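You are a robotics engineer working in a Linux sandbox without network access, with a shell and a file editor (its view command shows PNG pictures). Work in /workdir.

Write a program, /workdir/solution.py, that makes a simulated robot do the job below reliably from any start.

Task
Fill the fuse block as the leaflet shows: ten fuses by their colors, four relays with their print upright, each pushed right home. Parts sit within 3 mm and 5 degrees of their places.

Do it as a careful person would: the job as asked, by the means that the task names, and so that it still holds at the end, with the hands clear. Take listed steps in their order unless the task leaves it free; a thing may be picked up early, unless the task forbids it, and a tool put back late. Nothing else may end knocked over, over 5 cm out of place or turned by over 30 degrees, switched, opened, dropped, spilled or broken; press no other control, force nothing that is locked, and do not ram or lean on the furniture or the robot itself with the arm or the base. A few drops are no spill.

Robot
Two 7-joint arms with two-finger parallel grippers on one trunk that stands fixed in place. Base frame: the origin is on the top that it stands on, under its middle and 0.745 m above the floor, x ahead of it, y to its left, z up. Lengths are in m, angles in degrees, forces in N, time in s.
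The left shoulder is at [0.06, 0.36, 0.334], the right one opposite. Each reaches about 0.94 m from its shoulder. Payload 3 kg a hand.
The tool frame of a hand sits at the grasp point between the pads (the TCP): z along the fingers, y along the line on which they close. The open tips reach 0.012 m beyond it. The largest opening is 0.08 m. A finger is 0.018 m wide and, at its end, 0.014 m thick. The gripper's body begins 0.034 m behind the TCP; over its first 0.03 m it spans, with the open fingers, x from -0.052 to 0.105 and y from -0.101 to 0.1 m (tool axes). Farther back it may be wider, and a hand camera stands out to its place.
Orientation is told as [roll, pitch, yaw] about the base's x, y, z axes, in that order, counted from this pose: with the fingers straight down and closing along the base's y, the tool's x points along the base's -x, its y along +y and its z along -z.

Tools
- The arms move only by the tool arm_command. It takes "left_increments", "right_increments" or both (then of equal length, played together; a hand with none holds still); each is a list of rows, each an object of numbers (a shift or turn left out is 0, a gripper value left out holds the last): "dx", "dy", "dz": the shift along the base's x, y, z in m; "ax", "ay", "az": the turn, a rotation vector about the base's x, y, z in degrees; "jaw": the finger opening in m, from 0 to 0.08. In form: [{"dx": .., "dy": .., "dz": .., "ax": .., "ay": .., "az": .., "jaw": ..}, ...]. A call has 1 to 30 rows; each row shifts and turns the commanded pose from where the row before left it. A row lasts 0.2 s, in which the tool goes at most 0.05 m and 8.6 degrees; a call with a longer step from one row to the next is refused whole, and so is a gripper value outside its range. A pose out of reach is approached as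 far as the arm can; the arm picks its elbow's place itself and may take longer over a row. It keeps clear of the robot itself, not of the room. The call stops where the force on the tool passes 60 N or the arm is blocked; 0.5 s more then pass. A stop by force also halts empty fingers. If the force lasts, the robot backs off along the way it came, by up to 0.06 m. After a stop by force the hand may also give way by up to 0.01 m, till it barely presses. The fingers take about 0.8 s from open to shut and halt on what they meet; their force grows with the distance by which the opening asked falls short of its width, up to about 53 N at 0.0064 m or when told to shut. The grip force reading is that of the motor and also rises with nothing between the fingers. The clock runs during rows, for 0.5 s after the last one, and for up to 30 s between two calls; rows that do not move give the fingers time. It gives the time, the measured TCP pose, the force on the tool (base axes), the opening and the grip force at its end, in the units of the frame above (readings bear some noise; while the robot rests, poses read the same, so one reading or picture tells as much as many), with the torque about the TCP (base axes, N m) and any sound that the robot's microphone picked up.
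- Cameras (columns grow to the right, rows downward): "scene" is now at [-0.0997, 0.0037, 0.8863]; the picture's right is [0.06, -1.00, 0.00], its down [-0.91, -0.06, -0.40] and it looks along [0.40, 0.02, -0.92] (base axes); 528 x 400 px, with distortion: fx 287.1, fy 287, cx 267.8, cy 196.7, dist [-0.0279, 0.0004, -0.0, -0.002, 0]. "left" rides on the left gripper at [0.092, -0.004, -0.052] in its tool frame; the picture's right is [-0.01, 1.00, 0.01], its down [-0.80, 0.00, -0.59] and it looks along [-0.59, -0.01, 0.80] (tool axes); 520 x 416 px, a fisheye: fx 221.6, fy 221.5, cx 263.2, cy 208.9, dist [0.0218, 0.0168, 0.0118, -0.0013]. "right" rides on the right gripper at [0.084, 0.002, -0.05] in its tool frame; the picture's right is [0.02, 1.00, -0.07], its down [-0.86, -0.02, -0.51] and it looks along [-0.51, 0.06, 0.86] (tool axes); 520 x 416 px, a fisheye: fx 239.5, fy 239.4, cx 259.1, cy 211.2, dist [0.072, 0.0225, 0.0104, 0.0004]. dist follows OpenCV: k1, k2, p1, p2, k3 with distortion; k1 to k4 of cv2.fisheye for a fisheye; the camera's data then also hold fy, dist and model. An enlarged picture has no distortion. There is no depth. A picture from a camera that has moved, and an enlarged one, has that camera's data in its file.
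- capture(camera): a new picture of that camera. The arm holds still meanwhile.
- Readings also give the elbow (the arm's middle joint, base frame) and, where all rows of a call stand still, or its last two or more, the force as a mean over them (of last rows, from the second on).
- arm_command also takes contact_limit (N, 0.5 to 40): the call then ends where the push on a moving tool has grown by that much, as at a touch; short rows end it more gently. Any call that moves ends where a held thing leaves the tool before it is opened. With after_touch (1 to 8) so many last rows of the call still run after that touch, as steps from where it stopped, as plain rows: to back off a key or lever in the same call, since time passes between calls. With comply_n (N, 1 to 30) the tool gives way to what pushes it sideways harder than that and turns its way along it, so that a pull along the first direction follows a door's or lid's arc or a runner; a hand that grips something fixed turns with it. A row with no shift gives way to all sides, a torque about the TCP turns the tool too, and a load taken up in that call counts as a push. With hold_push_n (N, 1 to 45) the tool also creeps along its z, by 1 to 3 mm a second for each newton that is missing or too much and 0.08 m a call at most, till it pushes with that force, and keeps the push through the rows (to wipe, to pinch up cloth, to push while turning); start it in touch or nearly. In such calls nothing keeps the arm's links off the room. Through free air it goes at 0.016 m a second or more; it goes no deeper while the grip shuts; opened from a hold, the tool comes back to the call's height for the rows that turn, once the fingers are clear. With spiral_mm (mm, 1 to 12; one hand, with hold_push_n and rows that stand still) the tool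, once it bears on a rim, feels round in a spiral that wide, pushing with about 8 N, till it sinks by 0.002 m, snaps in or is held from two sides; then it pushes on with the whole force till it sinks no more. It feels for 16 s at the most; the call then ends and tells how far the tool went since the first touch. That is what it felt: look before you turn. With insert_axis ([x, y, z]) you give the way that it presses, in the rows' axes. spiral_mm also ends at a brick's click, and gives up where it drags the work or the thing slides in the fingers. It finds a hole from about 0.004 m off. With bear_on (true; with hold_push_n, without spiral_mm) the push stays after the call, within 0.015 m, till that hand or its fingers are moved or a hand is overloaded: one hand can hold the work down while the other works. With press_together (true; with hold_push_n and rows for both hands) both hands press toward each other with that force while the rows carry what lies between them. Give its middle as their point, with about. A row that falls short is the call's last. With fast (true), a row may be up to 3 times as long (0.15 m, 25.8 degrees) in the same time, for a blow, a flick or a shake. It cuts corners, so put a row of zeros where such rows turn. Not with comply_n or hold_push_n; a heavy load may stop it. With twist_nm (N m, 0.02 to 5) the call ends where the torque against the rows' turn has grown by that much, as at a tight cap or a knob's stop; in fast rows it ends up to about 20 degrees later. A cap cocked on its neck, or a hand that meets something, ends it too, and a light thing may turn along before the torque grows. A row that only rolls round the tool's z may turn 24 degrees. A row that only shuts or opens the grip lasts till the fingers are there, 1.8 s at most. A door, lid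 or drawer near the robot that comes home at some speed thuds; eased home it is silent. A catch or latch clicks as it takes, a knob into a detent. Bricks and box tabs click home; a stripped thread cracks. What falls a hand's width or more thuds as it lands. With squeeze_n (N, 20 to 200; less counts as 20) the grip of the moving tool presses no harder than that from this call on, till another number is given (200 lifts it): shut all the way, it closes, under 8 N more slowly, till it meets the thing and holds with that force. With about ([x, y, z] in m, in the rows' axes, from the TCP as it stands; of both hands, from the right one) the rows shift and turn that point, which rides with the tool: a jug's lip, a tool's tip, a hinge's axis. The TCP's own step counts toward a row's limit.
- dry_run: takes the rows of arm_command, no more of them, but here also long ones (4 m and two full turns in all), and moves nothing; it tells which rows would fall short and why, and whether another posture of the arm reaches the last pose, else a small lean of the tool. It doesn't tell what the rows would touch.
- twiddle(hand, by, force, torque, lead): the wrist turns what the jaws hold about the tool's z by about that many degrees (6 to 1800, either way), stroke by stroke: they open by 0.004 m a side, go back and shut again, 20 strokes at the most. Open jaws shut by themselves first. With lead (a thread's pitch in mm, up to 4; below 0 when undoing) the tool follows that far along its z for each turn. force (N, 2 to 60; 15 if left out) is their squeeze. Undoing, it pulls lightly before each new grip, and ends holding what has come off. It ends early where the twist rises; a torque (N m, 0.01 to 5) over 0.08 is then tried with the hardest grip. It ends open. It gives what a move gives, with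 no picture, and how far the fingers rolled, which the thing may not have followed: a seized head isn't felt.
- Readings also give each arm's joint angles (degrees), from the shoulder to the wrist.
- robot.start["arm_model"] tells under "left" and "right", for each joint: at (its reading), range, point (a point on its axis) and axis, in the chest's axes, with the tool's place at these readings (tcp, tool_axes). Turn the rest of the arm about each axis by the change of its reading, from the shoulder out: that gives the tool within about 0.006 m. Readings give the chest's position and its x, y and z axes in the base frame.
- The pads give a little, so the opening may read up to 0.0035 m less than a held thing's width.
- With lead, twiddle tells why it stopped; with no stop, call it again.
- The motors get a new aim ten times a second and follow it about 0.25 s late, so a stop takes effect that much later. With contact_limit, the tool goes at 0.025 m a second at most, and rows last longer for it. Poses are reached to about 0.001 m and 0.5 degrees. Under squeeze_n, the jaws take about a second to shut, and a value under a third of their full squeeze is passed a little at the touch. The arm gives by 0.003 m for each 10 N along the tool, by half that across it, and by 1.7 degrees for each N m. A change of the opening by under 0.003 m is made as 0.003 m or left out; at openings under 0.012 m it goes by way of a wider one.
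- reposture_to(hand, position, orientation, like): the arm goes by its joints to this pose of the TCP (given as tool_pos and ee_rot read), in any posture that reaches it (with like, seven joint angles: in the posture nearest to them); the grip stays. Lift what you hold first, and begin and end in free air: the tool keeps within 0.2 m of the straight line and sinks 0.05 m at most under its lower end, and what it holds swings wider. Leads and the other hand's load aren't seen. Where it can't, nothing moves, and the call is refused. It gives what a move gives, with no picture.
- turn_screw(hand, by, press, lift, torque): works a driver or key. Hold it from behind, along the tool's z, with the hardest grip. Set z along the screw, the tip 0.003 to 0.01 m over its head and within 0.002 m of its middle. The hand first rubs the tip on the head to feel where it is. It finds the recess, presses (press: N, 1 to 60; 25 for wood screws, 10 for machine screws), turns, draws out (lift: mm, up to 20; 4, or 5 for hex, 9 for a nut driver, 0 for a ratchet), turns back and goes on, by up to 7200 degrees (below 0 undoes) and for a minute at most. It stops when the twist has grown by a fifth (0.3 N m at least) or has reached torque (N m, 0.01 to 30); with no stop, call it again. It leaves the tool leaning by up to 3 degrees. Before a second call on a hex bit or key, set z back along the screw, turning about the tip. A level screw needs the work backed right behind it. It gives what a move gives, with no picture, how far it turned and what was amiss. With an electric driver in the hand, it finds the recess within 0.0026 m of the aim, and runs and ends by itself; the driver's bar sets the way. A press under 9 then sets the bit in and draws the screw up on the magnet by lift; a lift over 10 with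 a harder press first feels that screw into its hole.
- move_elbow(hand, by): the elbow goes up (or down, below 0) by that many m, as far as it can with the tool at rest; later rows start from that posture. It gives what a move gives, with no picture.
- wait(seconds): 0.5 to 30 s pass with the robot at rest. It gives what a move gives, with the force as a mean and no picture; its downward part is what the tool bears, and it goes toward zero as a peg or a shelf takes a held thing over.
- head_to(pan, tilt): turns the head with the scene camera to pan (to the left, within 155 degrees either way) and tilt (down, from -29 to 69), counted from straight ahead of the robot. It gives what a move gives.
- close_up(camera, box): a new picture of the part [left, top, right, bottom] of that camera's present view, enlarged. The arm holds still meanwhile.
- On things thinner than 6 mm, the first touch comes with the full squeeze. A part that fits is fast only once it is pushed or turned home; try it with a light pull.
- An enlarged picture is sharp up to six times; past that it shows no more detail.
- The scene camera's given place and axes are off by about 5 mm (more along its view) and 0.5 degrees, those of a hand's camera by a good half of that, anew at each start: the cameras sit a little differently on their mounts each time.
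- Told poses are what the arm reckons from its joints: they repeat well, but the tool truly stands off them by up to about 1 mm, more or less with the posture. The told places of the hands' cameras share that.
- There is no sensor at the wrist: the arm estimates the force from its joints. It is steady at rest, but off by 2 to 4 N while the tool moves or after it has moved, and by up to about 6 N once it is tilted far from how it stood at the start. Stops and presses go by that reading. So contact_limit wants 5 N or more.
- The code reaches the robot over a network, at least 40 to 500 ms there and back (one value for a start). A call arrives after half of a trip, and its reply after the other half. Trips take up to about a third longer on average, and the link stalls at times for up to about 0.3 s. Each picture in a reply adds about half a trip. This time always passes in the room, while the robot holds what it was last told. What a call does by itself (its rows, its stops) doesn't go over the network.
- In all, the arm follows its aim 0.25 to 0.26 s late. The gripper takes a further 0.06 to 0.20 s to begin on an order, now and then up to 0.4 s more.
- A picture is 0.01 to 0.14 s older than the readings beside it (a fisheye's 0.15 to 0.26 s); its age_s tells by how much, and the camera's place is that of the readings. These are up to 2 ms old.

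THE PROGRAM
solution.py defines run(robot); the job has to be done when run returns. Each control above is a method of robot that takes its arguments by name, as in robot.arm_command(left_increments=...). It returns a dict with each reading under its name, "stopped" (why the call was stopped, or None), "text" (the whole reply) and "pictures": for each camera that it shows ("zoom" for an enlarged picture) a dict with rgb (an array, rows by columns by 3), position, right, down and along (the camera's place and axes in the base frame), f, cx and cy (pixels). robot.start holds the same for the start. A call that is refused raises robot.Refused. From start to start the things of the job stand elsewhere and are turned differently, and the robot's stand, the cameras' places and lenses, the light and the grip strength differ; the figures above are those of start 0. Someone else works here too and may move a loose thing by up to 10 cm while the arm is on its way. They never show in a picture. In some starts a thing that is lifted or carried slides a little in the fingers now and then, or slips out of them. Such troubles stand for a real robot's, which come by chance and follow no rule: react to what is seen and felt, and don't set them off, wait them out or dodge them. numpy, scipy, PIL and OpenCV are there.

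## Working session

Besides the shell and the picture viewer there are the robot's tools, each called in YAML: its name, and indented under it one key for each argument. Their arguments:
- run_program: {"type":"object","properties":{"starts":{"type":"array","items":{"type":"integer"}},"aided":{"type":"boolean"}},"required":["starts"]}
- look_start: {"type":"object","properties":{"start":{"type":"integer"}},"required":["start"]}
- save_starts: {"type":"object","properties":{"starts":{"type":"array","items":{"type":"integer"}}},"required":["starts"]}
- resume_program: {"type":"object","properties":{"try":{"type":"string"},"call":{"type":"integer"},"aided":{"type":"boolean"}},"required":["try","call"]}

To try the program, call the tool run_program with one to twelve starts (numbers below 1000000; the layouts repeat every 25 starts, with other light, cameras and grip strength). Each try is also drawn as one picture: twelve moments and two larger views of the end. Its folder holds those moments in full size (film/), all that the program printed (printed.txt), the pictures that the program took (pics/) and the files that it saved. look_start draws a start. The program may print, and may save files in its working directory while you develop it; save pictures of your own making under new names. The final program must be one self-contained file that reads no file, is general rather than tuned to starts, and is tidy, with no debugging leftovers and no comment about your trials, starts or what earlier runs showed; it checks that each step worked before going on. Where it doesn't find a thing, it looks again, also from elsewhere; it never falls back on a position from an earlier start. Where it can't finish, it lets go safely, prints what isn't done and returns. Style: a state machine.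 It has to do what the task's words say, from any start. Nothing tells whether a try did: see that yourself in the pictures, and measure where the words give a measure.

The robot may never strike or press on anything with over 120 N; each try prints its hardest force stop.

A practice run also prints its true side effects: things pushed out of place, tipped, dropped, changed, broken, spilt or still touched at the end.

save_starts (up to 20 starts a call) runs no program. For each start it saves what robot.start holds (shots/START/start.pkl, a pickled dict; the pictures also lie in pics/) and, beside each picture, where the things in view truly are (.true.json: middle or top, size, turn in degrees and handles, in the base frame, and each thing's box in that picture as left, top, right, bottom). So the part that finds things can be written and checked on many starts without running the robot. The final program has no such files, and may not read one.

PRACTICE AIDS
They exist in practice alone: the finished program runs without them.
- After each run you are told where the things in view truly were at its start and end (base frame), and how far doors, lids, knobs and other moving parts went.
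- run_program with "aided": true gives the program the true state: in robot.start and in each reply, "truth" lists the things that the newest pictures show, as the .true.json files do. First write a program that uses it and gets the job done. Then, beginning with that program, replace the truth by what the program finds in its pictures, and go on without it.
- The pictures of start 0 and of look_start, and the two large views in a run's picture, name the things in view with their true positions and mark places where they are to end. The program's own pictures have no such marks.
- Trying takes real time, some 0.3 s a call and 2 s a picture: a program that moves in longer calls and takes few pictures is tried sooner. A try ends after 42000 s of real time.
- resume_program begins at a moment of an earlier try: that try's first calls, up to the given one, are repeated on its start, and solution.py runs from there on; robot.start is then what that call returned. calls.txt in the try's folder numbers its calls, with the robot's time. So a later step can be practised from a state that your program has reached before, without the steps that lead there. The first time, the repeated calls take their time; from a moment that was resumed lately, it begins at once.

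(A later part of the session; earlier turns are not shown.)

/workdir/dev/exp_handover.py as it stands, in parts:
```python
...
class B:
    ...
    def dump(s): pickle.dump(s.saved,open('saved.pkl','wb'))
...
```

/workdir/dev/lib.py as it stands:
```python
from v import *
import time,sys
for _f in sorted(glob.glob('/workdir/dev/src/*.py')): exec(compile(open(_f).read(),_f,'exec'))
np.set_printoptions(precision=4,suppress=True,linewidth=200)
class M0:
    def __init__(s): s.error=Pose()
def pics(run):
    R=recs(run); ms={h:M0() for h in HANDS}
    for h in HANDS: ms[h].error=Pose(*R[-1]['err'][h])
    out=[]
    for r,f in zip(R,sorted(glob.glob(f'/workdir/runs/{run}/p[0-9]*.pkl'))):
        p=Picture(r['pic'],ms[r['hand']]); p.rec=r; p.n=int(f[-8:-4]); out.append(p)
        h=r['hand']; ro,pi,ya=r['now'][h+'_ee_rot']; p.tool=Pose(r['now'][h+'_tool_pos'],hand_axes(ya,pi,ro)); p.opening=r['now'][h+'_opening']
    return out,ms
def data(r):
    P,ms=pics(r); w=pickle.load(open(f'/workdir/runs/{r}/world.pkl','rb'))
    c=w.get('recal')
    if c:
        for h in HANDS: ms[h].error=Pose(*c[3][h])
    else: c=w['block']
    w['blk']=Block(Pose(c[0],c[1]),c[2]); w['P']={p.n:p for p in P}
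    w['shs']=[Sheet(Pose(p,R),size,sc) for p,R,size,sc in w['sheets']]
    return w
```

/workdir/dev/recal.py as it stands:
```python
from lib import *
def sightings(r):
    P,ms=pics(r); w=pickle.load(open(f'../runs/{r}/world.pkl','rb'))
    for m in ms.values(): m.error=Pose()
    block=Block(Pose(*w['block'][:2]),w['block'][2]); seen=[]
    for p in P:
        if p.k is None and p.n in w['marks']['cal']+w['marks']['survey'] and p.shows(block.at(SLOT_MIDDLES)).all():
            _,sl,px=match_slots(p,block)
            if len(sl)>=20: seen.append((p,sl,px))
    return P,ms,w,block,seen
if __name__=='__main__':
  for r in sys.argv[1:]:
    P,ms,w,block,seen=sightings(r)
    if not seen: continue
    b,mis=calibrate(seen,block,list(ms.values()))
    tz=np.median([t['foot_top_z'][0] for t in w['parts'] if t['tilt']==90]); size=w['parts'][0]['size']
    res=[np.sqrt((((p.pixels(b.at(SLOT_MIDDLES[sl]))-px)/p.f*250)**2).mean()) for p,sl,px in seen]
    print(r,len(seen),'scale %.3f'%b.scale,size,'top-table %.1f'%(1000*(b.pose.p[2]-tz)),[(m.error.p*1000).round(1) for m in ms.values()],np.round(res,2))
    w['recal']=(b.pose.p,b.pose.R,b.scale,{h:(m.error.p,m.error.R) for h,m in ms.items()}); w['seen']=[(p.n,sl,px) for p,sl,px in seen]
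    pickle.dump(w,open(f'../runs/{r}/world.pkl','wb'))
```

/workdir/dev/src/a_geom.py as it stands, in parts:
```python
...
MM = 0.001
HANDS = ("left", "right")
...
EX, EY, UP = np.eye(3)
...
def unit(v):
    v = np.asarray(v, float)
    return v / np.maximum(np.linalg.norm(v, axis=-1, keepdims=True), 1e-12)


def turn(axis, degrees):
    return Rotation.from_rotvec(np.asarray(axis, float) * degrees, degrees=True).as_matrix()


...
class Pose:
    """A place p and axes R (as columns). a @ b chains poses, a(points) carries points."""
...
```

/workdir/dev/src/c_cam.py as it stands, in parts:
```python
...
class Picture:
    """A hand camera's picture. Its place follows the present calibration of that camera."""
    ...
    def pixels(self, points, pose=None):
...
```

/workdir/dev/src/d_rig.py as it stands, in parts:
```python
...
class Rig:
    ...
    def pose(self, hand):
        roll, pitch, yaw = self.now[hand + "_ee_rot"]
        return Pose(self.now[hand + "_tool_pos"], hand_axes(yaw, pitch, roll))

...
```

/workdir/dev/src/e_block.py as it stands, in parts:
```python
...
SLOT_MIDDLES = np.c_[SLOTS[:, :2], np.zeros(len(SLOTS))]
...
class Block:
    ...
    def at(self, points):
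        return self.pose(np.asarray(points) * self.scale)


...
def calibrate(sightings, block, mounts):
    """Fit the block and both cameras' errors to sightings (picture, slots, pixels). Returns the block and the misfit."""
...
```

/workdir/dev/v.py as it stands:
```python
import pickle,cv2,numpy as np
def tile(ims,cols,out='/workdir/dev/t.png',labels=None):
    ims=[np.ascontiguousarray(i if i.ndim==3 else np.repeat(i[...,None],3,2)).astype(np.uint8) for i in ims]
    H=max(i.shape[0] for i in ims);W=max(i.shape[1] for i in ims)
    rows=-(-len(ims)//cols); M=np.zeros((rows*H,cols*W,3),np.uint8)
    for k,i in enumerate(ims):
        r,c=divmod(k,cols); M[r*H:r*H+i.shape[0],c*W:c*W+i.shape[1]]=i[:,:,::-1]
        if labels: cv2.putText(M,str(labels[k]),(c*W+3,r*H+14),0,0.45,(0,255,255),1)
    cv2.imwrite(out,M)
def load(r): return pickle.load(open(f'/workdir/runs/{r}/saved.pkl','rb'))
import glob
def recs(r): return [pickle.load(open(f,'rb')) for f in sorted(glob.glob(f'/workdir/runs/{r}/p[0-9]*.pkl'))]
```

run_program:
  starts: [29,12,13,14,15,16,17,18,19,20,21,22]
  aided: true

```text
start 29: the program ran to its end; ended at 236 s after 163 calls; force stops 0; side effects: none; picture: runs/013_start29/film.png
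truly, at the start (base frame, m): maxi fuse middle [0.166, 0.147, -0.004], turned -129.0 degrees; maxi fuse middle [0.11, 0.088, -0.004], turned -166.0 degrees; maxi fuse middle [0.079, 0.075, -0.004], turned -177.0 degrees; maxi fuse middle [0.322, 0.113, 0.015], turned -169.0 degrees; maxi fuse middle [0.145, -0.059, -0.004], turned 7.0 degrees; maxi fuse middle [0.38, 0.23, -0.004], turned 116.0 degrees; maxi fuse middle [0.4, 0.203, -0.004], turned -78.0 degrees; maxi fuse middle [0.433, 0.153, -0.004], turned -179.0 degrees; maxi fuse middle [0.256, 0.1, 0.015], turned -169.0 degrees; maxi fuse middle [0.327, 0.088, 0.015], turned 6.0 degrees; cube relay middle [0.181, -0.218, 0.006], turned 125.0 degrees; cube relay middle [0.226, -0.341, 0.018], turned -3.0 degrees; cube relay middle [0.347, -0.253, 0.006], turned -130.0 degrees; cube relay middle [0.381, -0.352, 0.006], turned -54.0 degrees; leaflet middle [0.514, -0.088, 0.121], turned -85.0 degrees; outlet nut middle [0.387, 0.294, -0.003], turned -104.0 degrees
truly, at the end (base frame, m): maxi fuse middle [0.166, 0.147, -0.004], turned -129.0 degrees; maxi fuse middle [0.11, 0.088, -0.004], turned -166.0 degrees; maxi fuse middle [0.079, 0.075, -0.004], turned -177.0 degrees; maxi fuse middle [0.322, 0.113, 0.015], turned -169.0 degrees; maxi fuse middle [0.145, -0.059, -0.004], turned 7.0 degrees; maxi fuse middle [0.38, 0.23, -0.004], turned 116.0 degrees; maxi fuse middle [0.4, 0.203, -0.004], turned -78.0 degrees; maxi fuse middle [0.433, 0.153, -0.004], turned -179.0 degrees; maxi fuse middle [0.256, 0.1, 0.015], turned -169.0 degrees; maxi fuse middle [0.327, 0.088, 0.015], turned 6.0 degrees; cube relay middle [0.181, -0.218, 0.006], turned 125.0 degrees; cube relay middle [0.226, -0.341, 0.018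], turned -3.0 degrees; cube relay middle [0.347, -0.253, 0.006], turned -130.0 degrees; cube relay middle [0.381, -0.352, 0.006], turned -54.0 degrees; water outlet middle [0.37, 0.516, 0.016], turned -133.0 degrees; carrier gasket middle [0.347, 0.678, -0.004], turned -34.0 degrees

start 12: the program ran to its end; ended at 198 s after 155 calls; force stops 0; side effects: none; picture: runs/013_start12/film.png
truly, at the start (base frame, m): maxi fuse middle [0.216, 0.235, -0.001], turned 136.0 degrees; maxi fuse middle [0.371, 0.071, 0.017], turned -12.0 degrees; maxi fuse middle [0.223, 0.038, -0.001], turned -164.0 degrees; maxi fuse middle [0.322, 0.043, -0.001], turned -26.0 degrees; maxi fuse middle [0.444, 0.214, -0.001], turned -6.0 degrees; maxi fuse middle [0.447, 0.093, -0.001], turned -110.0 degrees; maxi fuse middle [0.325, 0.156, 0.017], turned -12.0 degrees; maxi fuse middle [0.377, 0.095, 0.017], turned 164.0 degrees; maxi fuse middle [0.382, 0.118, 0.017], turned 168.0 degrees; cube relay middle [0.334, -0.241, 0.008], turned -38.0 degrees; cube relay middle [0.314, -0.386, 0.008], turned -8.0 degrees; leaflet middle [0.626, -0.12, 0.138], turned -100.0 degrees; outlet nut middle [0.504, 0.286, 0.001], turned -53.0 degrees; outlet nut middle [0.469, 0.389, 0.001], turned -53.0 degrees; rusty thermostat middle [0.356, 0.358, 0.028], turned -64.0 degrees; leaflet middle [0.667, 0.518, 0.138], turned -91.0 degrees
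truly, at the end (base frame, m): maxi fuse middle [0.216, 0.235, -0.001], turned 136.0 degrees; maxi fuse middle [0.371, 0.071, 0.017], turned -12.0 degrees; maxi fuse middle [0.143, 0.031, -0.001], turned 74.0 degrees; maxi fuse middle [0.223, 0.038, -0.001], turned -164.0 degrees; maxi fuse middle [0.322, 0.043, -0.001], turned -26.0 degrees; maxi fuse middle [0.444, 0.214, -0.001], turned -6.0 degrees; maxi fuse middle [0.447, 0.093, -0.001], turned -110.0 degrees; maxi fuse middle [0.325, 0.156, 0.017], turned -12.0 degrees; maxi fuse middle [0.377, 0.095, 0.017], turned 164.0 degrees; maxi fuse middle [0.382, 0.118, 0.017], turned 168.0 degrees; cube relay middle [0.218, -0.243, 0.008], turned -94.0 degrees; cube relay middle [0.25, -0.374, 0.008], turned 60.0 degrees; cube relay middle [0.334, -0.241, 0.008], turned -38.0 degrees; cube relay middle [0.314, -0.386, 0.008], turned -8.0 degrees; scrap dish middle [0.362, 0.77, 0.009], turned -107.0 degrees; water outlet middle [0.481, 0.492, 0.019], turned -78.0 degrees

start 13: the program ran to its end; ended at 201 s after 156 calls; force stops 0; side effects: none; picture: runs/013_start13/film.png
truly, at the start (base frame, m): maxi fuse middle [0.251, 0.274, -0.004], turned -21.0 degrees; maxi fuse middle [0.353, 0.131, 0.014], turned -16.0 degrees; maxi fuse middle [0.286, 0.119, 0.014], turned -15.0 degrees; maxi fuse middle [0.186, 0.017, -0.004], turned -74.0 degrees; maxi fuse middle [0.408, 0.236, -0.004], turned 176.0 degrees; maxi fuse middle [0.443, 0.17, -0.004], turned -102.0 degrees; maxi fuse middle [0.291, 0.143, 0.014], turned 169.0 degrees; maxi fuse middle [0.349, 0.107, 0.014], turned 174.0 degrees; maxi fuse middle [0.434, 0.106, -0.004], turned 156.0 degrees; cube relay middle [0.228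, -0.204, 0.005], turned 53.0 degrees; cube relay middle [0.222, -0.306, 0.005], turned 127.0 degrees; cube relay middle [0.492, -0.242, 0.005], turned 114.0 degrees; cube relay middle [0.471, -0.315, 0.005], turned -122.0 degrees; leaflet middle [0.652, -0.134, 0.131], turned -91.0 degrees; outlet nut middle [0.496, 0.348, -0.003], turned -113.0 degrees; rusty thermostat middle [0.346, 0.371, 0.025], turned -116.0 degrees
truly, at the end (base frame, m): maxi fuse middle [0.251, 0.274, -0.004], turned -21.0 degrees; maxi fuse middle [0.123, 0.144, -0.004], turned 105.0 degrees; maxi fuse middle [0.353, 0.131, 0.014], turned -16.0 degrees; maxi fuse middle [0.286, 0.119, 0.014], turned -15.0 degrees; maxi fuse middle [0.186, 0.017, -0.004], turned -74.0 degrees; maxi fuse middle [0.408, 0.236, -0.004], turned 176.0 degrees; maxi fuse middle [0.443, 0.17, -0.004], turned -102.0 degrees; maxi fuse middle [0.291, 0.143, 0.014], turned 169.0 degrees; maxi fuse middle [0.349, 0.107, 0.014], turned 174.0 degrees; maxi fuse middle [0.434, 0.106, -0.004], turned 156.0 degrees; cube relay middle [0.228, -0.204, 0.005], turned 53.0 degrees; cube relay middle [0.222, -0.306, 0.005], turned 127.0 degrees; cube relay middle [0.492, -0.242, 0.005], turned 114.0 degrees; cube relay middle [0.471, -0.315, 0.005], turned -122.0 degrees; water outlet middle [0.438, 0.543, 0.016], turned -127.0 degrees; scrap dish middle [0.241, 0.747, 0.006], turned -112.0 degrees

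start 14: the program ran to its end; ended at 243 s after 159 calls; force stops 0; side effects: none; picture: runs/013_start14/film.png
truly, at the start (base frame, m): maxi fuse middle [0.159, 0.116, 0.018], turned -165.0 degrees; maxi fuse middle [0.171, 0.237, 0.0], turned 92.0 degrees; maxi fuse middle [0.235, 0.085, 0.018], turned -165.0 degrees; maxi fuse middle [0.146, 0.165, 0.018], turned 10.0 degrees; maxi fuse middle [0.207, -0.102, 0.0], turned 176.0 degrees; maxi fuse middle [0.312, 0.133, 0.0], turned 172.0 degrees; maxi fuse middle [0.308, 0.264, 0.0], turned 156.0 degrees; maxi fuse middle [0.323, 0.196, 0.0], turned 81.0 degrees; maxi fuse middle [0.4, 0.08, 0.0], turned 150.0 degrees; maxi fuse middle [0.165, 0.092, 0.018], turned 15.0 degrees; cube relay middle [0.123, -0.136, 0.009], turned 20.0 degrees; cube relay middle [0.246, -0.318, 0.009], turned 45.0 degrees; cube relay middle [0.452, -0.201, 0.009], turned 153.0 degrees; cube relay middle [0.468, -0.332, 0.009], turned -131.0 degrees; leaflet middle [0.575, 0.034, 0.127], turned -83.0 degrees; outlet nut middle [0.364, 0.316, 0.001], turned -44.0 degrees
truly, at the end (base frame, m): maxi fuse middle [0.159, 0.116, 0.018], turned -165.0 degrees; maxi fuse middle [0.171, 0.237, 0.0], turned 92.0 degrees; maxi fuse middle [0.235, 0.085, 0.018], turned -165.0 degrees; maxi fuse middle [0.146, 0.165, 0.018], turned 10.0 degrees; maxi fuse middle [0.207, -0.102, 0.0], turned 176.0 degrees; maxi fuse middle [0.312, 0.133, 0.0], turned 172.0 degrees; maxi fuse middle [0.308, 0.264, 0.0], turned 156.0 degrees; maxi fuse middle [0.323, 0.196, 0.0], turned 81.0 degrees; maxi fuse middle [0.4, 0.08, 0.0], turned 150.0 degrees; maxi fuse middle [0.165, 0.092, 0.018], turned 15.0 degrees; cube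 relay middle [0.123, -0.136, 0.009], turned 20.0 degrees; cube relay middle [0.246, -0.318, 0.009], turned 45.0 degrees; cube relay middle [0.452, -0.201, 0.009], turned 153.0 degrees; cube relay middle [0.468, -0.332, 0.009], turned -131.0 degrees; water outlet middle [0.389, 0.584, 0.02], turned -27.0 degrees; leaflet middle [0.557, 0.571, 0.127], turned -84.0 degrees

start 15: the program ran to its end; ended at 186 s after 160 calls; force stops 0; side effects: none; picture: runs/013_start15/film.png
truly, at the start (base frame, m): maxi fuse middle [0.372, 0.197, -0.001], turned -82.0 degrees; maxi fuse middle [0.32, 0.144, 0.017], turned 175.0 degrees; maxi fuse middle [0.318, 0.119, 0.017], turned 175.0 degrees; maxi fuse middle [0.209, 0.075, -0.001], turned -76.0 degrees; maxi fuse middle [0.387, 0.163, 0.017], turned 175.0 degrees; maxi fuse middle [0.466, 0.14, -0.001], turned -158.0 degrees; maxi fuse middle [0.464, -0.037, -0.001], turned -116.0 degrees; maxi fuse middle [0.448, 0.025, -0.001], turned 68.0 degrees; maxi fuse middle [0.376, 0.034, -0.001], turned 76.0 degrees; cube relay middle [0.189, -0.201, 0.009], turned 112.0 degrees; cube relay middle [0.199, -0.385, 0.009], turned -148.0 degrees; cube relay middle [0.481, -0.321, 0.009], turned 157.0 degrees; cube relay middle [0.434, -0.381, 0.009], turned 136.0 degrees; outlet nut middle [0.566, 0.349, 0.001], turned -121.0 degrees; leaflet middle [0.703, 0.487, 0.12], turned -95.0 degrees; outlet nut middle [0.499, 0.347, 0.001], turned -62.0 degrees
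truly, at the end (base frame, m): maxi fuse middle [0.372, 0.197, -0.001], turned -82.0 degrees; maxi fuse middle [0.32, 0.144, 0.017], turned 175.0 degrees; maxi fuse middle [0.318, 0.119, 0.017], turned 175.0 degrees; maxi fuse middle [0.144, -0.068, -0.001], turned -52.0 degrees; maxi fuse middle [0.209, 0.075, -0.001], turned -76.0 degrees; maxi fuse middle [0.387, 0.163, 0.017], turned 175.0 degrees; maxi fuse middle [0.466, 0.14, -0.001], turned -158.0 degrees; maxi fuse middle [0.464, -0.037, -0.001], turned -116.0 degrees; maxi fuse middle [0.448, 0.025, -0.001], turned 68.0 degrees; maxi fuse middle [0.376, 0.034, -0.001], turned 76.0 degrees; cube relay middle [0.189, -0.201, 0.009], turned 112.0 degrees; cube relay middle [0.199, -0.385, 0.009], turned -148.0 degrees; cube relay middle [0.481, -0.321, 0.009], turned 157.0 degrees; cube relay middle [0.434, -0.381, 0.009], turned 136.0 degrees; scrap dish middle [0.35, 0.729, 0.01], turned -108.0 degrees; new thermostat middle [0.302, 0.354, 0.028], turned -102.0 degrees

start 16: the program ran to its end; ended at 203 s after 159 calls; force stops 0; side effects: none; picture: runs/013_start16/film.png
truly, at the start (base frame, m): maxi fuse middle [0.338, 0.238, 0.001], turned -111.0 degrees; maxi fuse middle [0.124, 0.126, 0.001], turned 8.0 degrees; maxi fuse middle [0.343, 0.1, 0.019], turned -174.0 degrees; maxi fuse middle [0.143, 0.008, 0.001], turned 40.0 degrees; maxi fuse middle [0.328, 0.038, 0.001], turned -109.0 degrees; maxi fuse middle [0.276, 0.114, 0.019], turned -173.0 degrees; maxi fuse middle [0.455, 0.161, 0.001], turned 118.0 degrees; maxi fuse middle [0.331, 0.171, 0.019], turned 6.0 degrees; maxi fuse middle [0.339, 0.124, 0.019], turned -171.0 degrees; maxi fuse middle [0.456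, -0.027, 0.001], turned 74.0 degrees; cube relay middle [0.182, -0.259, 0.01], turned 112.0 degrees; cube relay middle [0.21, -0.395, 0.01], turned -133.0 degrees; cube relay middle [0.489, -0.313, 0.01], turned 161.0 degrees; cube relay middle [0.424, -0.344, 0.01], turned 116.0 degrees; leaflet middle [0.623, -0.12, 0.125], turned -88.0 degrees; outlet nut middle [0.46, 0.291, 0.002], turned -37.0 degrees
truly, at the end (base frame, m): maxi fuse middle [0.338, 0.238, 0.001], turned -111.0 degrees; maxi fuse middle [0.124, 0.126, 0.001], turned 8.0 degrees; maxi fuse middle [0.343, 0.1, 0.019], turned -174.0 degrees; maxi fuse middle [0.143, 0.008, 0.001], turned 40.0 degrees; maxi fuse middle [0.328, 0.038, 0.001], turned -109.0 degrees; maxi fuse middle [0.276, 0.114, 0.019], turned -173.0 degrees; maxi fuse middle [0.455, 0.161, 0.001], turned 118.0 degrees; maxi fuse middle [0.331, 0.171, 0.019], turned 6.0 degrees; maxi fuse middle [0.339, 0.124, 0.019], turned -171.0 degrees; maxi fuse middle [0.456, -0.027, 0.001], turned 74.0 degrees; cube relay middle [0.182, -0.259, 0.01], turned 112.0 degrees; cube relay middle [0.21, -0.395, 0.01], turned -133.0 degrees; cube relay middle [0.489, -0.313, 0.01], turned 161.0 degrees; cube relay middle [0.424, -0.344, 0.01], turned 116.0 degrees; scrap dish middle [0.255, 0.733, 0.012], turned -102.0 degrees; carrier gasket middle [0.385, 0.7, 0.001], turned -34.0 degrees

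start 17: the program ran to its end; ended at 225 s after 159 calls; force stops 0; side effects: none; picture: runs/013_start17/film.png
truly, at the start (base frame, m): maxi fuse middle [0.203, 0.163, 0.004], turned 62.0 degrees; maxi fuse middle [0.161, 0.001, 0.004], turned -14.0 degrees; maxi fuse middle [0.296, 0.091, 0.021], turned -175.0 degrees; maxi fuse middle [0.253, 0.039, 0.004], turned -87.0 degrees; maxi fuse middle [0.201, 0.077, 0.004], turned -149.0 degrees; maxi fuse middle [0.509, 0.153, 0.004], turned 113.0 degrees; maxi fuse middle [0.357, 0.12, 0.021], turned 10.0 degrees; maxi fuse middle [0.359, 0.096, 0.021], turned -175.0 degrees; maxi fuse middle [0.224, 0.015, 0.004], turned 9.0 degrees; maxi fuse middle [0.497, 0.035, 0.004], turned -167.0 degrees; cube relay middle [0.27, -0.276, 0.013], turned -17.0 degrees; cube relay middle [0.243, -0.392, 0.013], turned 35.0 degrees; cube relay middle [0.361, -0.29, 0.013], turned 144.0 degrees; cube relay middle [0.347, -0.414, 0.024], turned -135.0 degrees; leaflet middle [0.526, -0.237, 0.132], turned -88.0 degrees; relay holder middle [0.317, -0.389, 0.008], turned -89.0 degrees
truly, at the end (base frame, m): maxi fuse middle [0.203, 0.163, 0.004], turned 62.0 degrees; maxi fuse middle [0.296, 0.091, 0.021], turned -175.0 degrees; maxi fuse middle [0.253, 0.039, 0.004], turned -87.0 degrees; maxi fuse middle [0.201, 0.077, 0.004], turned -149.0 degrees; maxi fuse middle [0.509, 0.153, 0.004], turned 113.0 degrees; maxi fuse middle [0.357, 0.12, 0.021], turned 10.0 degrees; maxi fuse middle [0.359, 0.096, 0.021], turned -175.0 degrees; maxi fuse middle [0.224, 0.015, 0.004], turned 9.0 degrees; maxi fuse middle [0.497, 0.035, 0.004], turned -167.0 degrees; cube relay middle [0.27, -0.276,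 0.013], turned -17.0 degrees; cube relay middle [0.243, -0.392, 0.013], turned 35.0 degrees; cube relay middle [0.361, -0.29, 0.013], turned 144.0 degrees; cube relay middle [0.347, -0.414, 0.024], turned -135.0 degrees; scrap dish middle [0.345, 0.721, 0.016], turned -133.0 degrees; water outlet middle [0.453, 0.486, 0.023], turned -94.0 degrees; carrier gasket middle [0.467, 0.665, 0.003], turned -111.0 degrees

start 18: the program ran to its end; ended at 209 s after 162 calls; force stops 0; side effects: none; picture: runs/013_start18/film.png
truly, at the start (base frame, m): maxi fuse middle [0.205, 0.06, 0.018], turned 43.0 degrees; maxi fuse middle [0.237, 0.125, 0.018], turned 47.0 degrees; maxi fuse middle [0.171, 0.098, 0.018], turned 43.0 degrees; maxi fuse middle [0.153, 0.117, 0.018], turned 43.0 degrees; maxi fuse middle [0.196, -0.006, -0.001], turned 163.0 degrees; maxi fuse middle [0.365, 0.139, -0.001], turned -30.0 degrees; maxi fuse middle [0.446, -0.003, -0.001], turned -118.0 degrees; maxi fuse middle [0.254, 0.106, 0.018], turned -132.0 degrees; maxi fuse middle [0.188, 0.079, 0.018], turned -137.0 degrees; maxi fuse middle [0.384, 0.032, -0.001], turned 157.0 degrees; cube relay middle [0.234, -0.323, 0.021], turned -81.0 degrees; cube relay middle [0.191, -0.425, 0.009], turned -8.0 degrees; cube relay middle [0.496, -0.346, 0.009], turned 62.0 degrees; cube relay middle [0.392, -0.368, 0.009], turned -170.0 degrees; leaflet middle [0.611, -0.062, 0.126], turned -90.0 degrees; outlet nut middle [0.469, 0.242, 0.0], turned -105.0 degrees
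truly, at the end (base frame, m): maxi fuse middle [0.205, 0.06, 0.018], turned 43.0 degrees; maxi fuse middle [0.237, 0.125, 0.018], turned 47.0 degrees; maxi fuse middle [0.171, 0.098, 0.018], turned 43.0 degrees; maxi fuse middle [0.153, 0.117, 0.018], turned 43.0 degrees; maxi fuse middle [0.196, -0.006, -0.001], turned 163.0 degrees; maxi fuse middle [0.365, 0.139, -0.001], turned -30.0 degrees; maxi fuse middle [0.446, -0.003, -0.001], turned -118.0 degrees; maxi fuse middle [0.254, 0.106, 0.018], turned -132.0 degrees; maxi fuse middle [0.188, 0.079, 0.018], turned -137.0 degrees; maxi fuse middle [0.384, 0.032, -0.001], turned 157.0 degrees; cube relay middle [0.234, -0.323, 0.021], turned -81.0 degrees; cube relay middle [0.191, -0.425, 0.009], turned -8.0 degrees; cube relay middle [0.496, -0.346, 0.009], turned 62.0 degrees; cube relay middle [0.392, -0.368, 0.009], turned -170.0 degrees; scrap dish middle [0.251, 0.695, 0.01], turned -75.0 degrees; carrier gasket middle [0.42, 0.731, -0.002], turned -131.0 degrees

start 19: the program ran to its end; ended at 241 s after 162 calls; force stops 0; side effects: none; picture: runs/013_start19/film.png
truly, at the start (base frame, m): maxi fuse middle [0.141, 0.119, -0.004], turned 44.0 degrees; maxi fuse middle [0.315, 0.132, 0.013], turned 18.0 degrees; maxi fuse middle [0.265, 0.073, 0.013], turned -168.0 degrees; maxi fuse middle [0.183, -0.049, -0.004], turned 7.0 degrees; maxi fuse middle [0.322, -0.011, -0.004], turned 118.0 degrees; maxi fuse middle [0.325, 0.086, 0.013], turned -168.0 degrees; maxi fuse middle [0.42, 0.12, -0.004], turned -70.0 degrees; maxi fuse middle [0.26, 0.096, 0.013], turned 12.0 degrees; maxi fuse middle [0.401, 0.027, -0.004], turned 170.0 degrees; maxi fuse middle [0.335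, 0.041, 0.013], turned -163.0 degrees; cube relay middle [0.248, -0.229, 0.005], turned -73.0 degrees; cube relay middle [0.227, -0.442, 0.005], turned -142.0 degrees; cube relay middle [0.417, -0.294, 0.005], turned -102.0 degrees; cube relay middle [0.369, -0.471, 0.005], turned -179.0 degrees; leaflet middle [0.584, -0.142, 0.115], turned -72.0 degrees; relay holder middle [0.353, -0.37, 0.001], turned -95.0 degrees
truly, at the end (base frame, m): maxi fuse middle [0.141, 0.119, -0.004], turned 44.0 degrees; maxi fuse middle [0.315, 0.132, 0.013], turned 18.0 degrees; maxi fuse middle [0.265, 0.073, 0.013], turned -168.0 degrees; maxi fuse middle [0.183, -0.049, -0.004], turned 7.0 degrees; maxi fuse middle [0.322, -0.011, -0.004], turned 118.0 degrees; maxi fuse middle [0.325, 0.086, 0.013], turned -168.0 degrees; maxi fuse middle [0.42, 0.12, -0.004], turned -70.0 degrees; maxi fuse middle [0.26, 0.096, 0.013], turned 12.0 degrees; maxi fuse middle [0.401, 0.027, -0.004], turned 170.0 degrees; maxi fuse middle [0.335, 0.041, 0.013], turned -163.0 degrees; cube relay middle [0.248, -0.229, 0.005], turned -73.0 degrees; cube relay middle [0.227, -0.442, 0.005], turned -142.0 degrees; cube relay middle [0.417, -0.294, 0.005], turned -102.0 degrees; cube relay middle [0.369, -0.471, 0.005], turned -179.0 degrees; scrap dish middle [0.218, 0.661, 0.007], turned -112.0 degrees; carrier gasket middle [0.394, 0.711, -0.004], turned -97.0 degrees

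start 20: the program ran to its end; ended at 209 s after 160 calls; force stops 0; side effects: none; picture: runs/013_start20/film.png
truly, at the start (base frame, m): maxi fuse middle [0.297, 0.073, 0.012], turned 173.0 degrees; maxi fuse middle [0.291, 0.024, 0.012], turned 173.0 degrees; maxi fuse middle [0.289, 0.0, 0.012], turned 173.0 degrees; maxi fuse middle [0.483, 0.036, -0.005], turned 19.0 degrees; maxi fuse middle [0.347, 0.142, -0.005], turned 67.0 degrees; maxi fuse middle [0.432, 0.04, -0.005], turned -1.0 degrees; maxi fuse middle [0.4, -0.05, -0.005], turned 64.0 degrees; maxi fuse middle [0.416, -0.085, -0.002], turned 33.0 degrees; cube relay middle [0.216, -0.25, 0.004], turned -149.0 degrees; cube relay middle [0.207, -0.426, 0.004], turned -106.0 degrees; cube relay middle [0.404, -0.371, 0.004], turned -9.0 degrees; cube relay middle [0.382, -0.453, 0.004], turned 74.0 degrees; leaflet middle [0.567, -0.274, 0.115], turned -100.0 degrees; relay holder middle [0.304, -0.424, -0.001], turned -95.0 degrees; outlet nut middle [0.461, 0.15, -0.004], turned -53.0 degrees; outlet nut middle [0.503, 0.263, -0.004], turned -108.0 degrees
truly, at the end (base frame, m): maxi fuse middle [0.297, 0.073, 0.012], turned 173.0 degrees; maxi fuse middle [0.182, -0.016, -0.005], turned 98.0 degrees; maxi fuse middle [0.291, 0.024, 0.012], turned 173.0 degrees; maxi fuse middle [0.289, 0.0, 0.012], turned 173.0 degrees; maxi fuse middle [0.134, -0.159, -0.005], turned 107.0 degrees; maxi fuse middle [0.483, 0.036, -0.005], turned 19.0 degrees; maxi fuse middle [0.347, 0.142, -0.005], turned 67.0 degrees; maxi fuse middle [0.432, 0.04, -0.005], turned -1.0 degrees; maxi fuse middle [0.4, -0.05, -0.005], turned 64.0 degrees; maxi fuse middle [0.416, -0.085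, -0.002], turned 33.0 degrees; cube relay middle [0.216, -0.25, 0.004], turned -149.0 degrees; cube relay middle [0.207, -0.426, 0.004], turned -106.0 degrees; cube relay middle [0.404, -0.371, 0.004], turned -9.0 degrees; cube relay middle [0.382, -0.453, 0.004], turned 74.0 degrees; scrap dish middle [0.311, 0.65, 0.006], turned -94.0 degrees; relay holder middle [0.304, -0.424, -0.001], turned -95.0 degrees

start 21: the program ran to its end; ended at 178 s after 155 calls; force stops 0; side effects: none; picture: runs/013_start21/film.png
truly, at the start (base frame, m): maxi fuse middle [0.25, 0.266, 0.0], turned 23.0 degrees; maxi fuse middle [0.327, 0.146, 0.017], turned -170.0 degrees; maxi fuse middle [0.335, 0.1, 0.017], turned -170.0 degrees; maxi fuse middle [0.168, 0.017, 0.0], turned -107.0 degrees; maxi fuse middle [0.428, 0.273, 0.0], turned 37.0 degrees; maxi fuse middle [0.468, 0.194, 0.0], turned 176.0 degrees; maxi fuse middle [0.27, 0.113, 0.017], turned -170.0 degrees; maxi fuse middle [0.479, 0.113, 0.0], turned 109.0 degrees; maxi fuse middle [0.266, 0.136, 0.017], turned -170.0 degrees; cube relay middle [0.249, -0.169, 0.012], turned 98.0 degrees; cube relay middle [0.307, -0.302, 0.02], turned -111.0 degrees; cube relay middle [0.436, -0.213, 0.009], turned -173.0 degrees; cube relay middle [0.251, -0.298, 0.02], turned -38.0 degrees; leaflet middle [0.592, -0.145, 0.136], turned -79.0 degrees; leaflet middle [0.573, 0.559, 0.136], turned -85.0 degrees; outlet nut middle [0.397, 0.318, 0.001], turned -97.0 degrees
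truly, at the end (base frame, m): maxi fuse middle [0.25, 0.266, 0.0], turned 23.0 degrees; maxi fuse middle [0.139, 0.184, 0.0], turned 177.0 degrees; maxi fuse middle [0.327, 0.146, 0.017], turned -170.0 degrees; maxi fuse middle [0.335, 0.1, 0.017], turned -170.0 degrees; maxi fuse middle [0.168, 0.017, 0.0], turned -107.0 degrees; maxi fuse middle [0.428, 0.273, 0.0], turned 37.0 degrees; maxi fuse middle [0.468, 0.194, 0.0], turned 176.0 degrees; maxi fuse middle [0.27, 0.113, 0.017], turned -170.0 degrees; maxi fuse middle [0.479, 0.113, 0.0], turned 109.0 degrees; maxi fuse middle [0.266, 0.136, 0.017], turned -170.0 degrees; cube relay middle [0.249, -0.169, 0.012], turned 98.0 degrees; cube relay middle [0.307, -0.302, 0.02], turned -111.0 degrees; cube relay middle [0.436, -0.213, 0.009], turned -173.0 degrees; cube relay middle [0.251, -0.298, 0.02], turned -38.0 degrees; water outlet middle [0.382, 0.502, 0.019], turned -88.0 degrees; scrap dish middle [0.219, 0.701, 0.01], turned -137.0 degrees

start 22: the program ran to its end; ended at 233 s after 161 calls; force stops 0; side effects: none; picture: runs/013_start22/film.png
truly, at the start (base frame, m): maxi fuse middle [0.174, -0.124, -0.003], turned -93.0 degrees; maxi fuse middle [0.152, -0.176, -0.003], turned -103.0 degrees; maxi fuse middle [0.177, -0.275, -0.003], turned 156.0 degrees; maxi fuse middle [0.274, -0.203, 0.014], turned 179.0 degrees; maxi fuse middle [0.274, -0.226, 0.014], turned 179.0 degrees; maxi fuse middle [0.277, -0.075, -0.003], turned 9.0 degrees; maxi fuse middle [0.39, -0.125, -0.003], turned 4.0 degrees; maxi fuse middle [0.388, -0.172, -0.003], turned 110.0 degrees; maxi fuse middle [0.387, -0.238, -0.003], turned 150.0 degrees; maxi fuse middle [0.331, -0.263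, -0.003], turned 170.0 degrees; cube relay middle [0.178, -0.476, 0.006], turned -131.0 degrees; cube relay middle [0.134, -0.584, 0.006], turned -142.0 degrees; cube relay middle [0.369, -0.536, 0.006], turned 148.0 degrees; cube relay middle [0.473, -0.651, 0.006], turned 43.0 degrees; outlet nut middle [0.507, -0.014, -0.001], turned -130.0 degrees; relay holder middle [0.308, -0.621, 0.001], turned -108.0 degrees
truly, at the end (base frame, m): maxi fuse middle [0.174, -0.124, -0.003], turned -93.0 degrees; maxi fuse middle [0.152, -0.176, -0.003], turned -103.0 degrees; maxi fuse middle [0.177, -0.275, -0.003], turned 156.0 degrees; maxi fuse middle [0.274, -0.203, 0.014], turned 179.0 degrees; maxi fuse middle [0.274, -0.226, 0.014], turned 179.0 degrees; maxi fuse middle [0.277, -0.075, -0.003], turned 9.0 degrees; maxi fuse middle [0.39, -0.125, -0.003], turned 4.0 degrees; maxi fuse middle [0.388, -0.172, -0.003], turned 110.0 degrees; maxi fuse middle [0.387, -0.238, -0.003], turned 150.0 degrees; maxi fuse middle [0.331, -0.263, -0.003], turned 170.0 degrees; cube relay middle [0.178, -0.476, 0.006], turned -131.0 degrees; cube relay middle [0.134, -0.584, 0.006], turned -142.0 degrees; cube relay middle [0.369, -0.536, 0.006], turned 148.0 degrees; cube relay middle [0.473, -0.651, 0.006], turned 43.0 degrees; relay holder middle [0.308, -0.621, 0.001], turned -108.0 degrees; carrier gasket middle [0.44, 0.463, -0.003], turned -93.0 degrees
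```

```bash
cd /workdir
for f in runs/013_*/log.txt; do echo "== ${f:14:2} $(grep SHEETS $f | sed 's/np.float64//g' | cut -c7-200) $(grep BLOCK $f | cut -c1-10,24-30) | $(grep SLOTS $f | cut -c7- | tr '\n' ' ') $(grep -c TROUBLE $f) $(grep -c REFUSED $f)"; done; cd dev; python3 refus.py 013 | head -n -1 | cut -c1-200; python3 recal.py 013_start{29,12,13,14,15,16} > o1 & python3 recal.py 013_start{17,18,19,20,21,22} > o2; wait; cat o1 o2 | cut -c1-140; df -h . | tail -1
```

```text
== 12  [([0.56, 0.52, -0.005], (0.97)), ([0.523, -0.106, -0.005], (0.92))] BLOCK 0.601 36 | 34 36 35 34 36 36 36 36  0 0
== 13  [([0.549, -0.132, -0.005], (0.96)), ([0.515, 0.555, -0.005], (0.92))] BLOCK 0.685 36 | 36 35 36 36 36 35 36 35  0 0
== 14  [([0.473, 0.024, -0.005], (0.86)), ([0.458, 0.569, -0.005], (0.69))] BLOCK 0.614 36 | 36 36 36 36 35 35 36 35  0 0
== 15  [([0.612, 0.491, -0.005], (0.93)), ([0.524, -0.036, -0.005], (0.91))] BLOCK 0.642 36 | 36 36 36 36 36 36 36 36  0 0
== 16  [([0.528, -0.124, -0.005], (0.96)), ([0.516, 0.539, -0.005], (0.9))] BLOCK 0.645 36 | 36 36 36 36 36 35 36 36  0 0
== 17  [([0.554, 0.5, -0.005], (0.96)), ([0.433, -0.247, -0.005], (0.85))] BLOCK 0.525 36 | 36 36 36 35 36 36 36 36  0 0
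== 18  [([0.508, 0.491, -0.005], (0.95)), ([0.518, -0.064, -0.005], (0.89))] BLOCK 0.604 36 | 36 36 36 36 36 36 36 36  0 0
== 19  [([0.484, 0.495, -0.005], (0.94)), ([0.496, -0.171, -0.005], (0.93))] BLOCK 0.596 36 | 36 36 36 35 36 36 36 36  0 0
== 20  [([0.472, -0.26, -0.005], (0.95)), ([0.55, 0.412, -0.005], (0.84))] BLOCK 0.628 36 | 36 36 36 36 36 36 36 36  0 0
== 21  [([0.472, 0.549, -0.005], (0.85)), ([0.494, -0.168, -0.005], (0.82))] BLOCK 0.622 36 | 36 36 36 35 35 35 36 36  0 0
== 22  [([0.468, -0.383, -0.005], (0.91)), ([0.532, 0.22, -0.005], (0.82))] BLOCK 0.541 36 | 36 36 36 36 35 35 36 36  0 4
== 29  [([0.417, -0.096, -0.005], (0.95)), ([0.474, 0.547, -0.005], (0.94))] BLOCK 0.608 36 | 36 36 36 36 36 35 36 35  0 1
013_start22/ left [ 19.   3.  16. 119.   3.  47.  19.] [72. 44. -1. 87. 24. 33. 98.] own 0.327 other 0.059 bulge 0.06 trunk 0.071 len 0.49
013_start22/ left [57. 10. -6. 87. 19. 54. 61.] [ 91.  68. -45.  50.  53.  74. 106.] own 0.322 other 0.054 bulge 0.06 trunk 0.017 len 0.45
013_start22/ left [ 51.  40.  15.  66. -22.  61. -20.] [ 51.  49.  38.  70. -54.  66. -73.] own 0.338 other 0.054 bulge 0.01 trunk 0.129 len 0.19
013_start22/ left [ 51.  40.  15.  66. -22.  61. -20.] [ 80.  41.  -7.  68. -20.  62. -88.] own 0.344 other 0.020 bulge 0.01 trunk 0.047 len 0.17
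013_start29/ left [ 17. -36.  36. 167.  35.  61. -38.] [ 23. -76.  92. 169.  69.  78. -21.] own 0.056 other 0.255 bulge 0.05 trunk 0.011 len 0.13
013_start29 10 scale 1.024 [0.03, 0.009, 0.035] top-table 41.6 [array([2.7, 0.9, 2. ]), array([-2.5,  0.2, -2.2])] [0.13 0.11 0.12 0.27 0.08
013_start12 10 scale 0.966 [0.028, 0.008, 0.033] top-table 41.1 [array([0.4, 0.5, 3.1]), array([3.9, 1.2, 5.6])] [0.51 0.13 0.41 0.17 0.08 0
013_start13 10 scale 0.963 [0.028, 0.008, 0.033] top-table 41.8 [array([2.8, 0.6, 2.5]), array([-2.7,  0.3, -6.9])] [0.35 0.06 0.34 0.46 0.1
013_start14 10 scale 1.000 [0.029, 0.009, 0.034] top-table 39.9 [array([-0.8, -1.2,  5.5]), array([ 0.3,  1.8, -2.2])] [0.23 0.07 0.28 0.28 
013_start15 10 scale 0.992 [0.029, 0.009, 0.034] top-table 42.8 [array([ 2.5, -1.1,  0.2]), array([-0.7,  0.8, -0.2])] [0.58 0.12 0.3  0.46 
013_start16 10 scale 0.965 [0.028, 0.008, 0.033] top-table 38.8 [array([-1.3, -1.6, -2.7]), array([2.1, 1.7, 2.9])] [0.42 0.15 0.29 0.22 0.0
013_start17 10 scale 0.958 [0.028, 0.008, 0.033] top-table 39.1 [array([ 0.8, -1.4,  3.9]), array([-0.6, -0.2, -2.3])] [0.27 0.07 0.31 0.14 
013_start18 10 scale 1.020 [0.03, 0.009, 0.035] top-table 41.2 [array([ 1.2, -1. , -1.5]), array([ 0.3, -2.1,  2.3])] [0.21 0.1  0.3  0.2  0
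013_start19 10 scale 0.931 [0.027, 0.008, 0.032] top-table 37.9 [array([ 0.1, -0. ,  1.6]), array([-3.2,  1.8, -0.8])] [0.29 0.06 0.3  0.1  
013_start20 10 scale 0.978 [0.029, 0.009, 0.033] top-table 43.1 [array([ 2.6, -1.1,  1.6]), array([0.6, 2.1, 1.6])] [0.23 0.09 0.22 0.25 0.0
013_start21 10 scale 0.936 [0.027, 0.008, 0.032] top-table 40.1 [array([0. , 2.8, 3.9]), array([-2.4,  0.8, -3. ])] [0.33 0.28 0.45 0.23 0.1
013_start22 10 scale 0.932 [0.027, 0.008, 0.032] top-table 37.3 [array([-1.8, -0.2,  6.8]), array([-0. ,  0.5, -1.8])] [0.1  0.05 0.16 0.31 
/dev/vda        252G  4.1G   78G   5% /
```

```bash
cd /workdir/dev; cat >> lib.py <<'E'
RUNS=['012_start%d'%s for s in (0,1,2,3,5,6,7,8,9,10,11)]+['013_start%d'%s for s in (29,12,13,14,15,16,17,18,19,20,21,22)]
COL=['yellow']*3+['green']*2+['orange']*2+['red']+['blue']*2+['brown','white','white','blue']
E
python3 -c "
from lib import *
w=data('013_start20')
ps=[w['P'][n] for n in w['marks']['survey'] if w['P'][n].k is None]
tile([cv2.resize(p.rgb,(325,325),interpolation=cv2.INTER_AREA) for p in ps[0:12:2]+ps[1:12:2]],6)
"
```

```text
(no output)
```

View /workdir/dev/t.png

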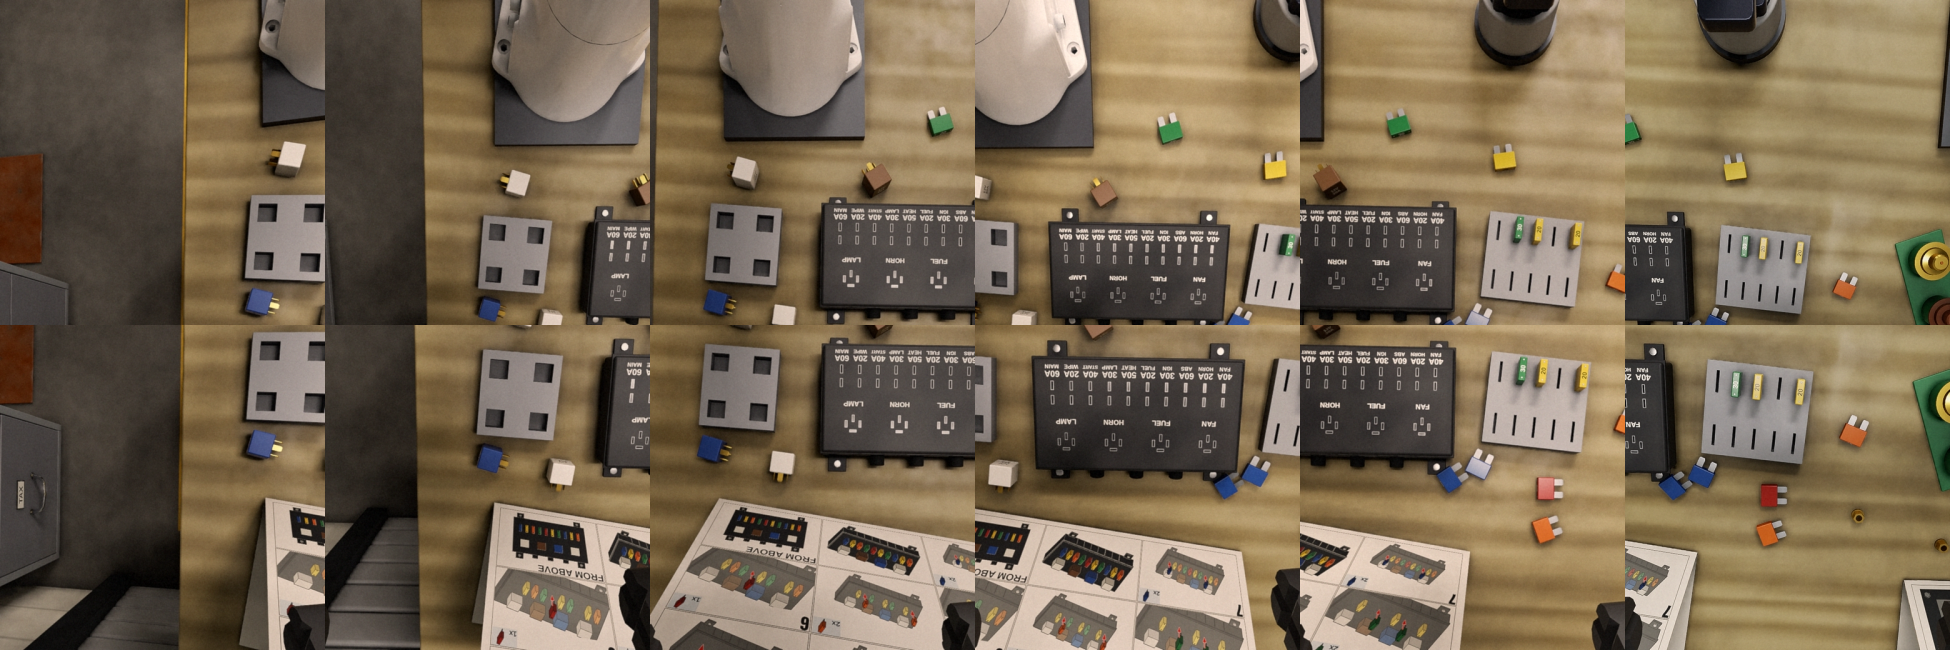

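```bash
cd /workdir/dev; cat > t2.py <<'E'
from lib import *
rng=np.random.default_rng(0)
def cam(eye,target,yaw):
    along=unit(target-eye); right=turn(UP,yaw)@EY; right=unit(right-along*(along@right)); return Pose(eye,np.stack([right,np.cross(along,right),along],1))
def test(views,n=25):
    out=[]
    for _ in range(n):
        blk=Block(Pose([0.3,-0.1,0.035],turn(UP,-90)),1.0); c=blk.at([0,0.028,0]); m=M0(); e=Pose(rng.normal(0,1,3)*[.002,.002,.004],turn(rng.normal(0,0.2,3),1)); seen=[]
        for az,tilt,yaw,far in views:
            T=cam(c+turn(UP,az)@turn(EY,-tilt)@UP*far,c,yaw)
            p=Picture(dict(f=500,cx=260,cy=260,right=T.R[:,0],down=T.R[:,1],along=T.R[:,2],position=T.p),m)
            seen.append((p,np.arange(36),p.pixels(blk.at(SLOT_MIDDLES),T@e@Pose(rng.normal(0,.0003,3),turn(rng.normal(0,.04,3),1)))))
        b,_=calibrate(seen,blk,[m]); out.append(np.r_[m.error.p-e.p,b.pose.p-blk.pose.p,b.scale-1]*1000)
    print(np.std(out,0).round(2))
test([(-50,25,-50,.21),(10,5,10,.42),(80,25,80,.2),(150,15,150,.3)])
test([(90,40,0,.2),(-90,40,0,.2),(0,0,0,.42),(0,25,90,.2),(0,15,160,.25)])
test([(90,40,-20,.2),(-90,40,20,.2),(0,0,0,.42),(0,0,90,.17),(0,15,160,.25)])
test([(90,40,-20,.2),(-90,40,20,.2),(0,0,0,.42),(0,0,90,.17),(90,30,160,.3),(-90,30,160,.3)])
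E
python3 t2.py
cat > recal2.py <<'E'
from lib import *
for r in RUNS:
    w=data(r); P=w['P']; ms=[next(p.mount for p in P.values() if p.rec['hand']==h) for h in HANDS]; block=w['blk']
    tz=np.mean([t['foot_top_z'][0] for t in w['parts'] if t['tilt']==90])
    def apply(x):
        for mount, error in zip(ms, x[5:].reshape(-1, 6)): mount.error = Pose(error[:3] * MM, turn(error[3:], 1))
        return Block(block.pose @ Pose(x[:3] * MM, turn(UP, x[3])), block.scale + x[4] / 100)
    def misfit(x):
        g=apply(x); out=[((P[n].pixels(g.at(SLOT_MIDDLES[sl]))-px)/P[n].f*250).ravel() for n,sl,px in w['seen']]
        return np.concatenate(out+[(x[5:].reshape(-1, 6) / [3, 3, 4, 0.3, 0.3, 0.3]).ravel(),[(g.pose.p[2]-0.0403*g.scale-tz)*1e4]])
    b=apply(least_squares(misfit,np.zeros(17)).x)
    v=pickle.load(open(f'../runs/{r}/world.pkl','rb')); v['recal']=(b.pose.p,b.pose.R,b.scale,{h:(m.error.p,m.error.R) for h,m in zip(HANDS,ms)}); pickle.dump(v,open(f'../runs/{r}/world.pkl','wb'))
    print(r,len(w['parts']),end='; ')
E
python3 recal2.py
```

```text
[0.68 0.97 1.49 0.18 0.25 1.75 2.58]
[0.46 0.43 0.6  0.21 0.19 0.32 2.63]
[0.48 0.45 0.66 0.18 0.21 0.39 2.56]
[0.43 0.44 0.53 0.19 0.16 0.26 2.14]
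012_start0 14; 012_start1 14; 012_start2 14; 012_start3 14; 012_start5 14; 012_start6 14; 012_start7 14; 012_start8 14; 012_start9 14; 012_start10 14; 012_start11 14; 013_start29 14; 013_start12 14; 013_start13 14; 013_start14 14; 013_start15 14; 013_start16 14; 013_start17 14; 013_start18 14; 013_start19 14; 013_start20 14; 013_start21 14; 013_start22 14; 
```

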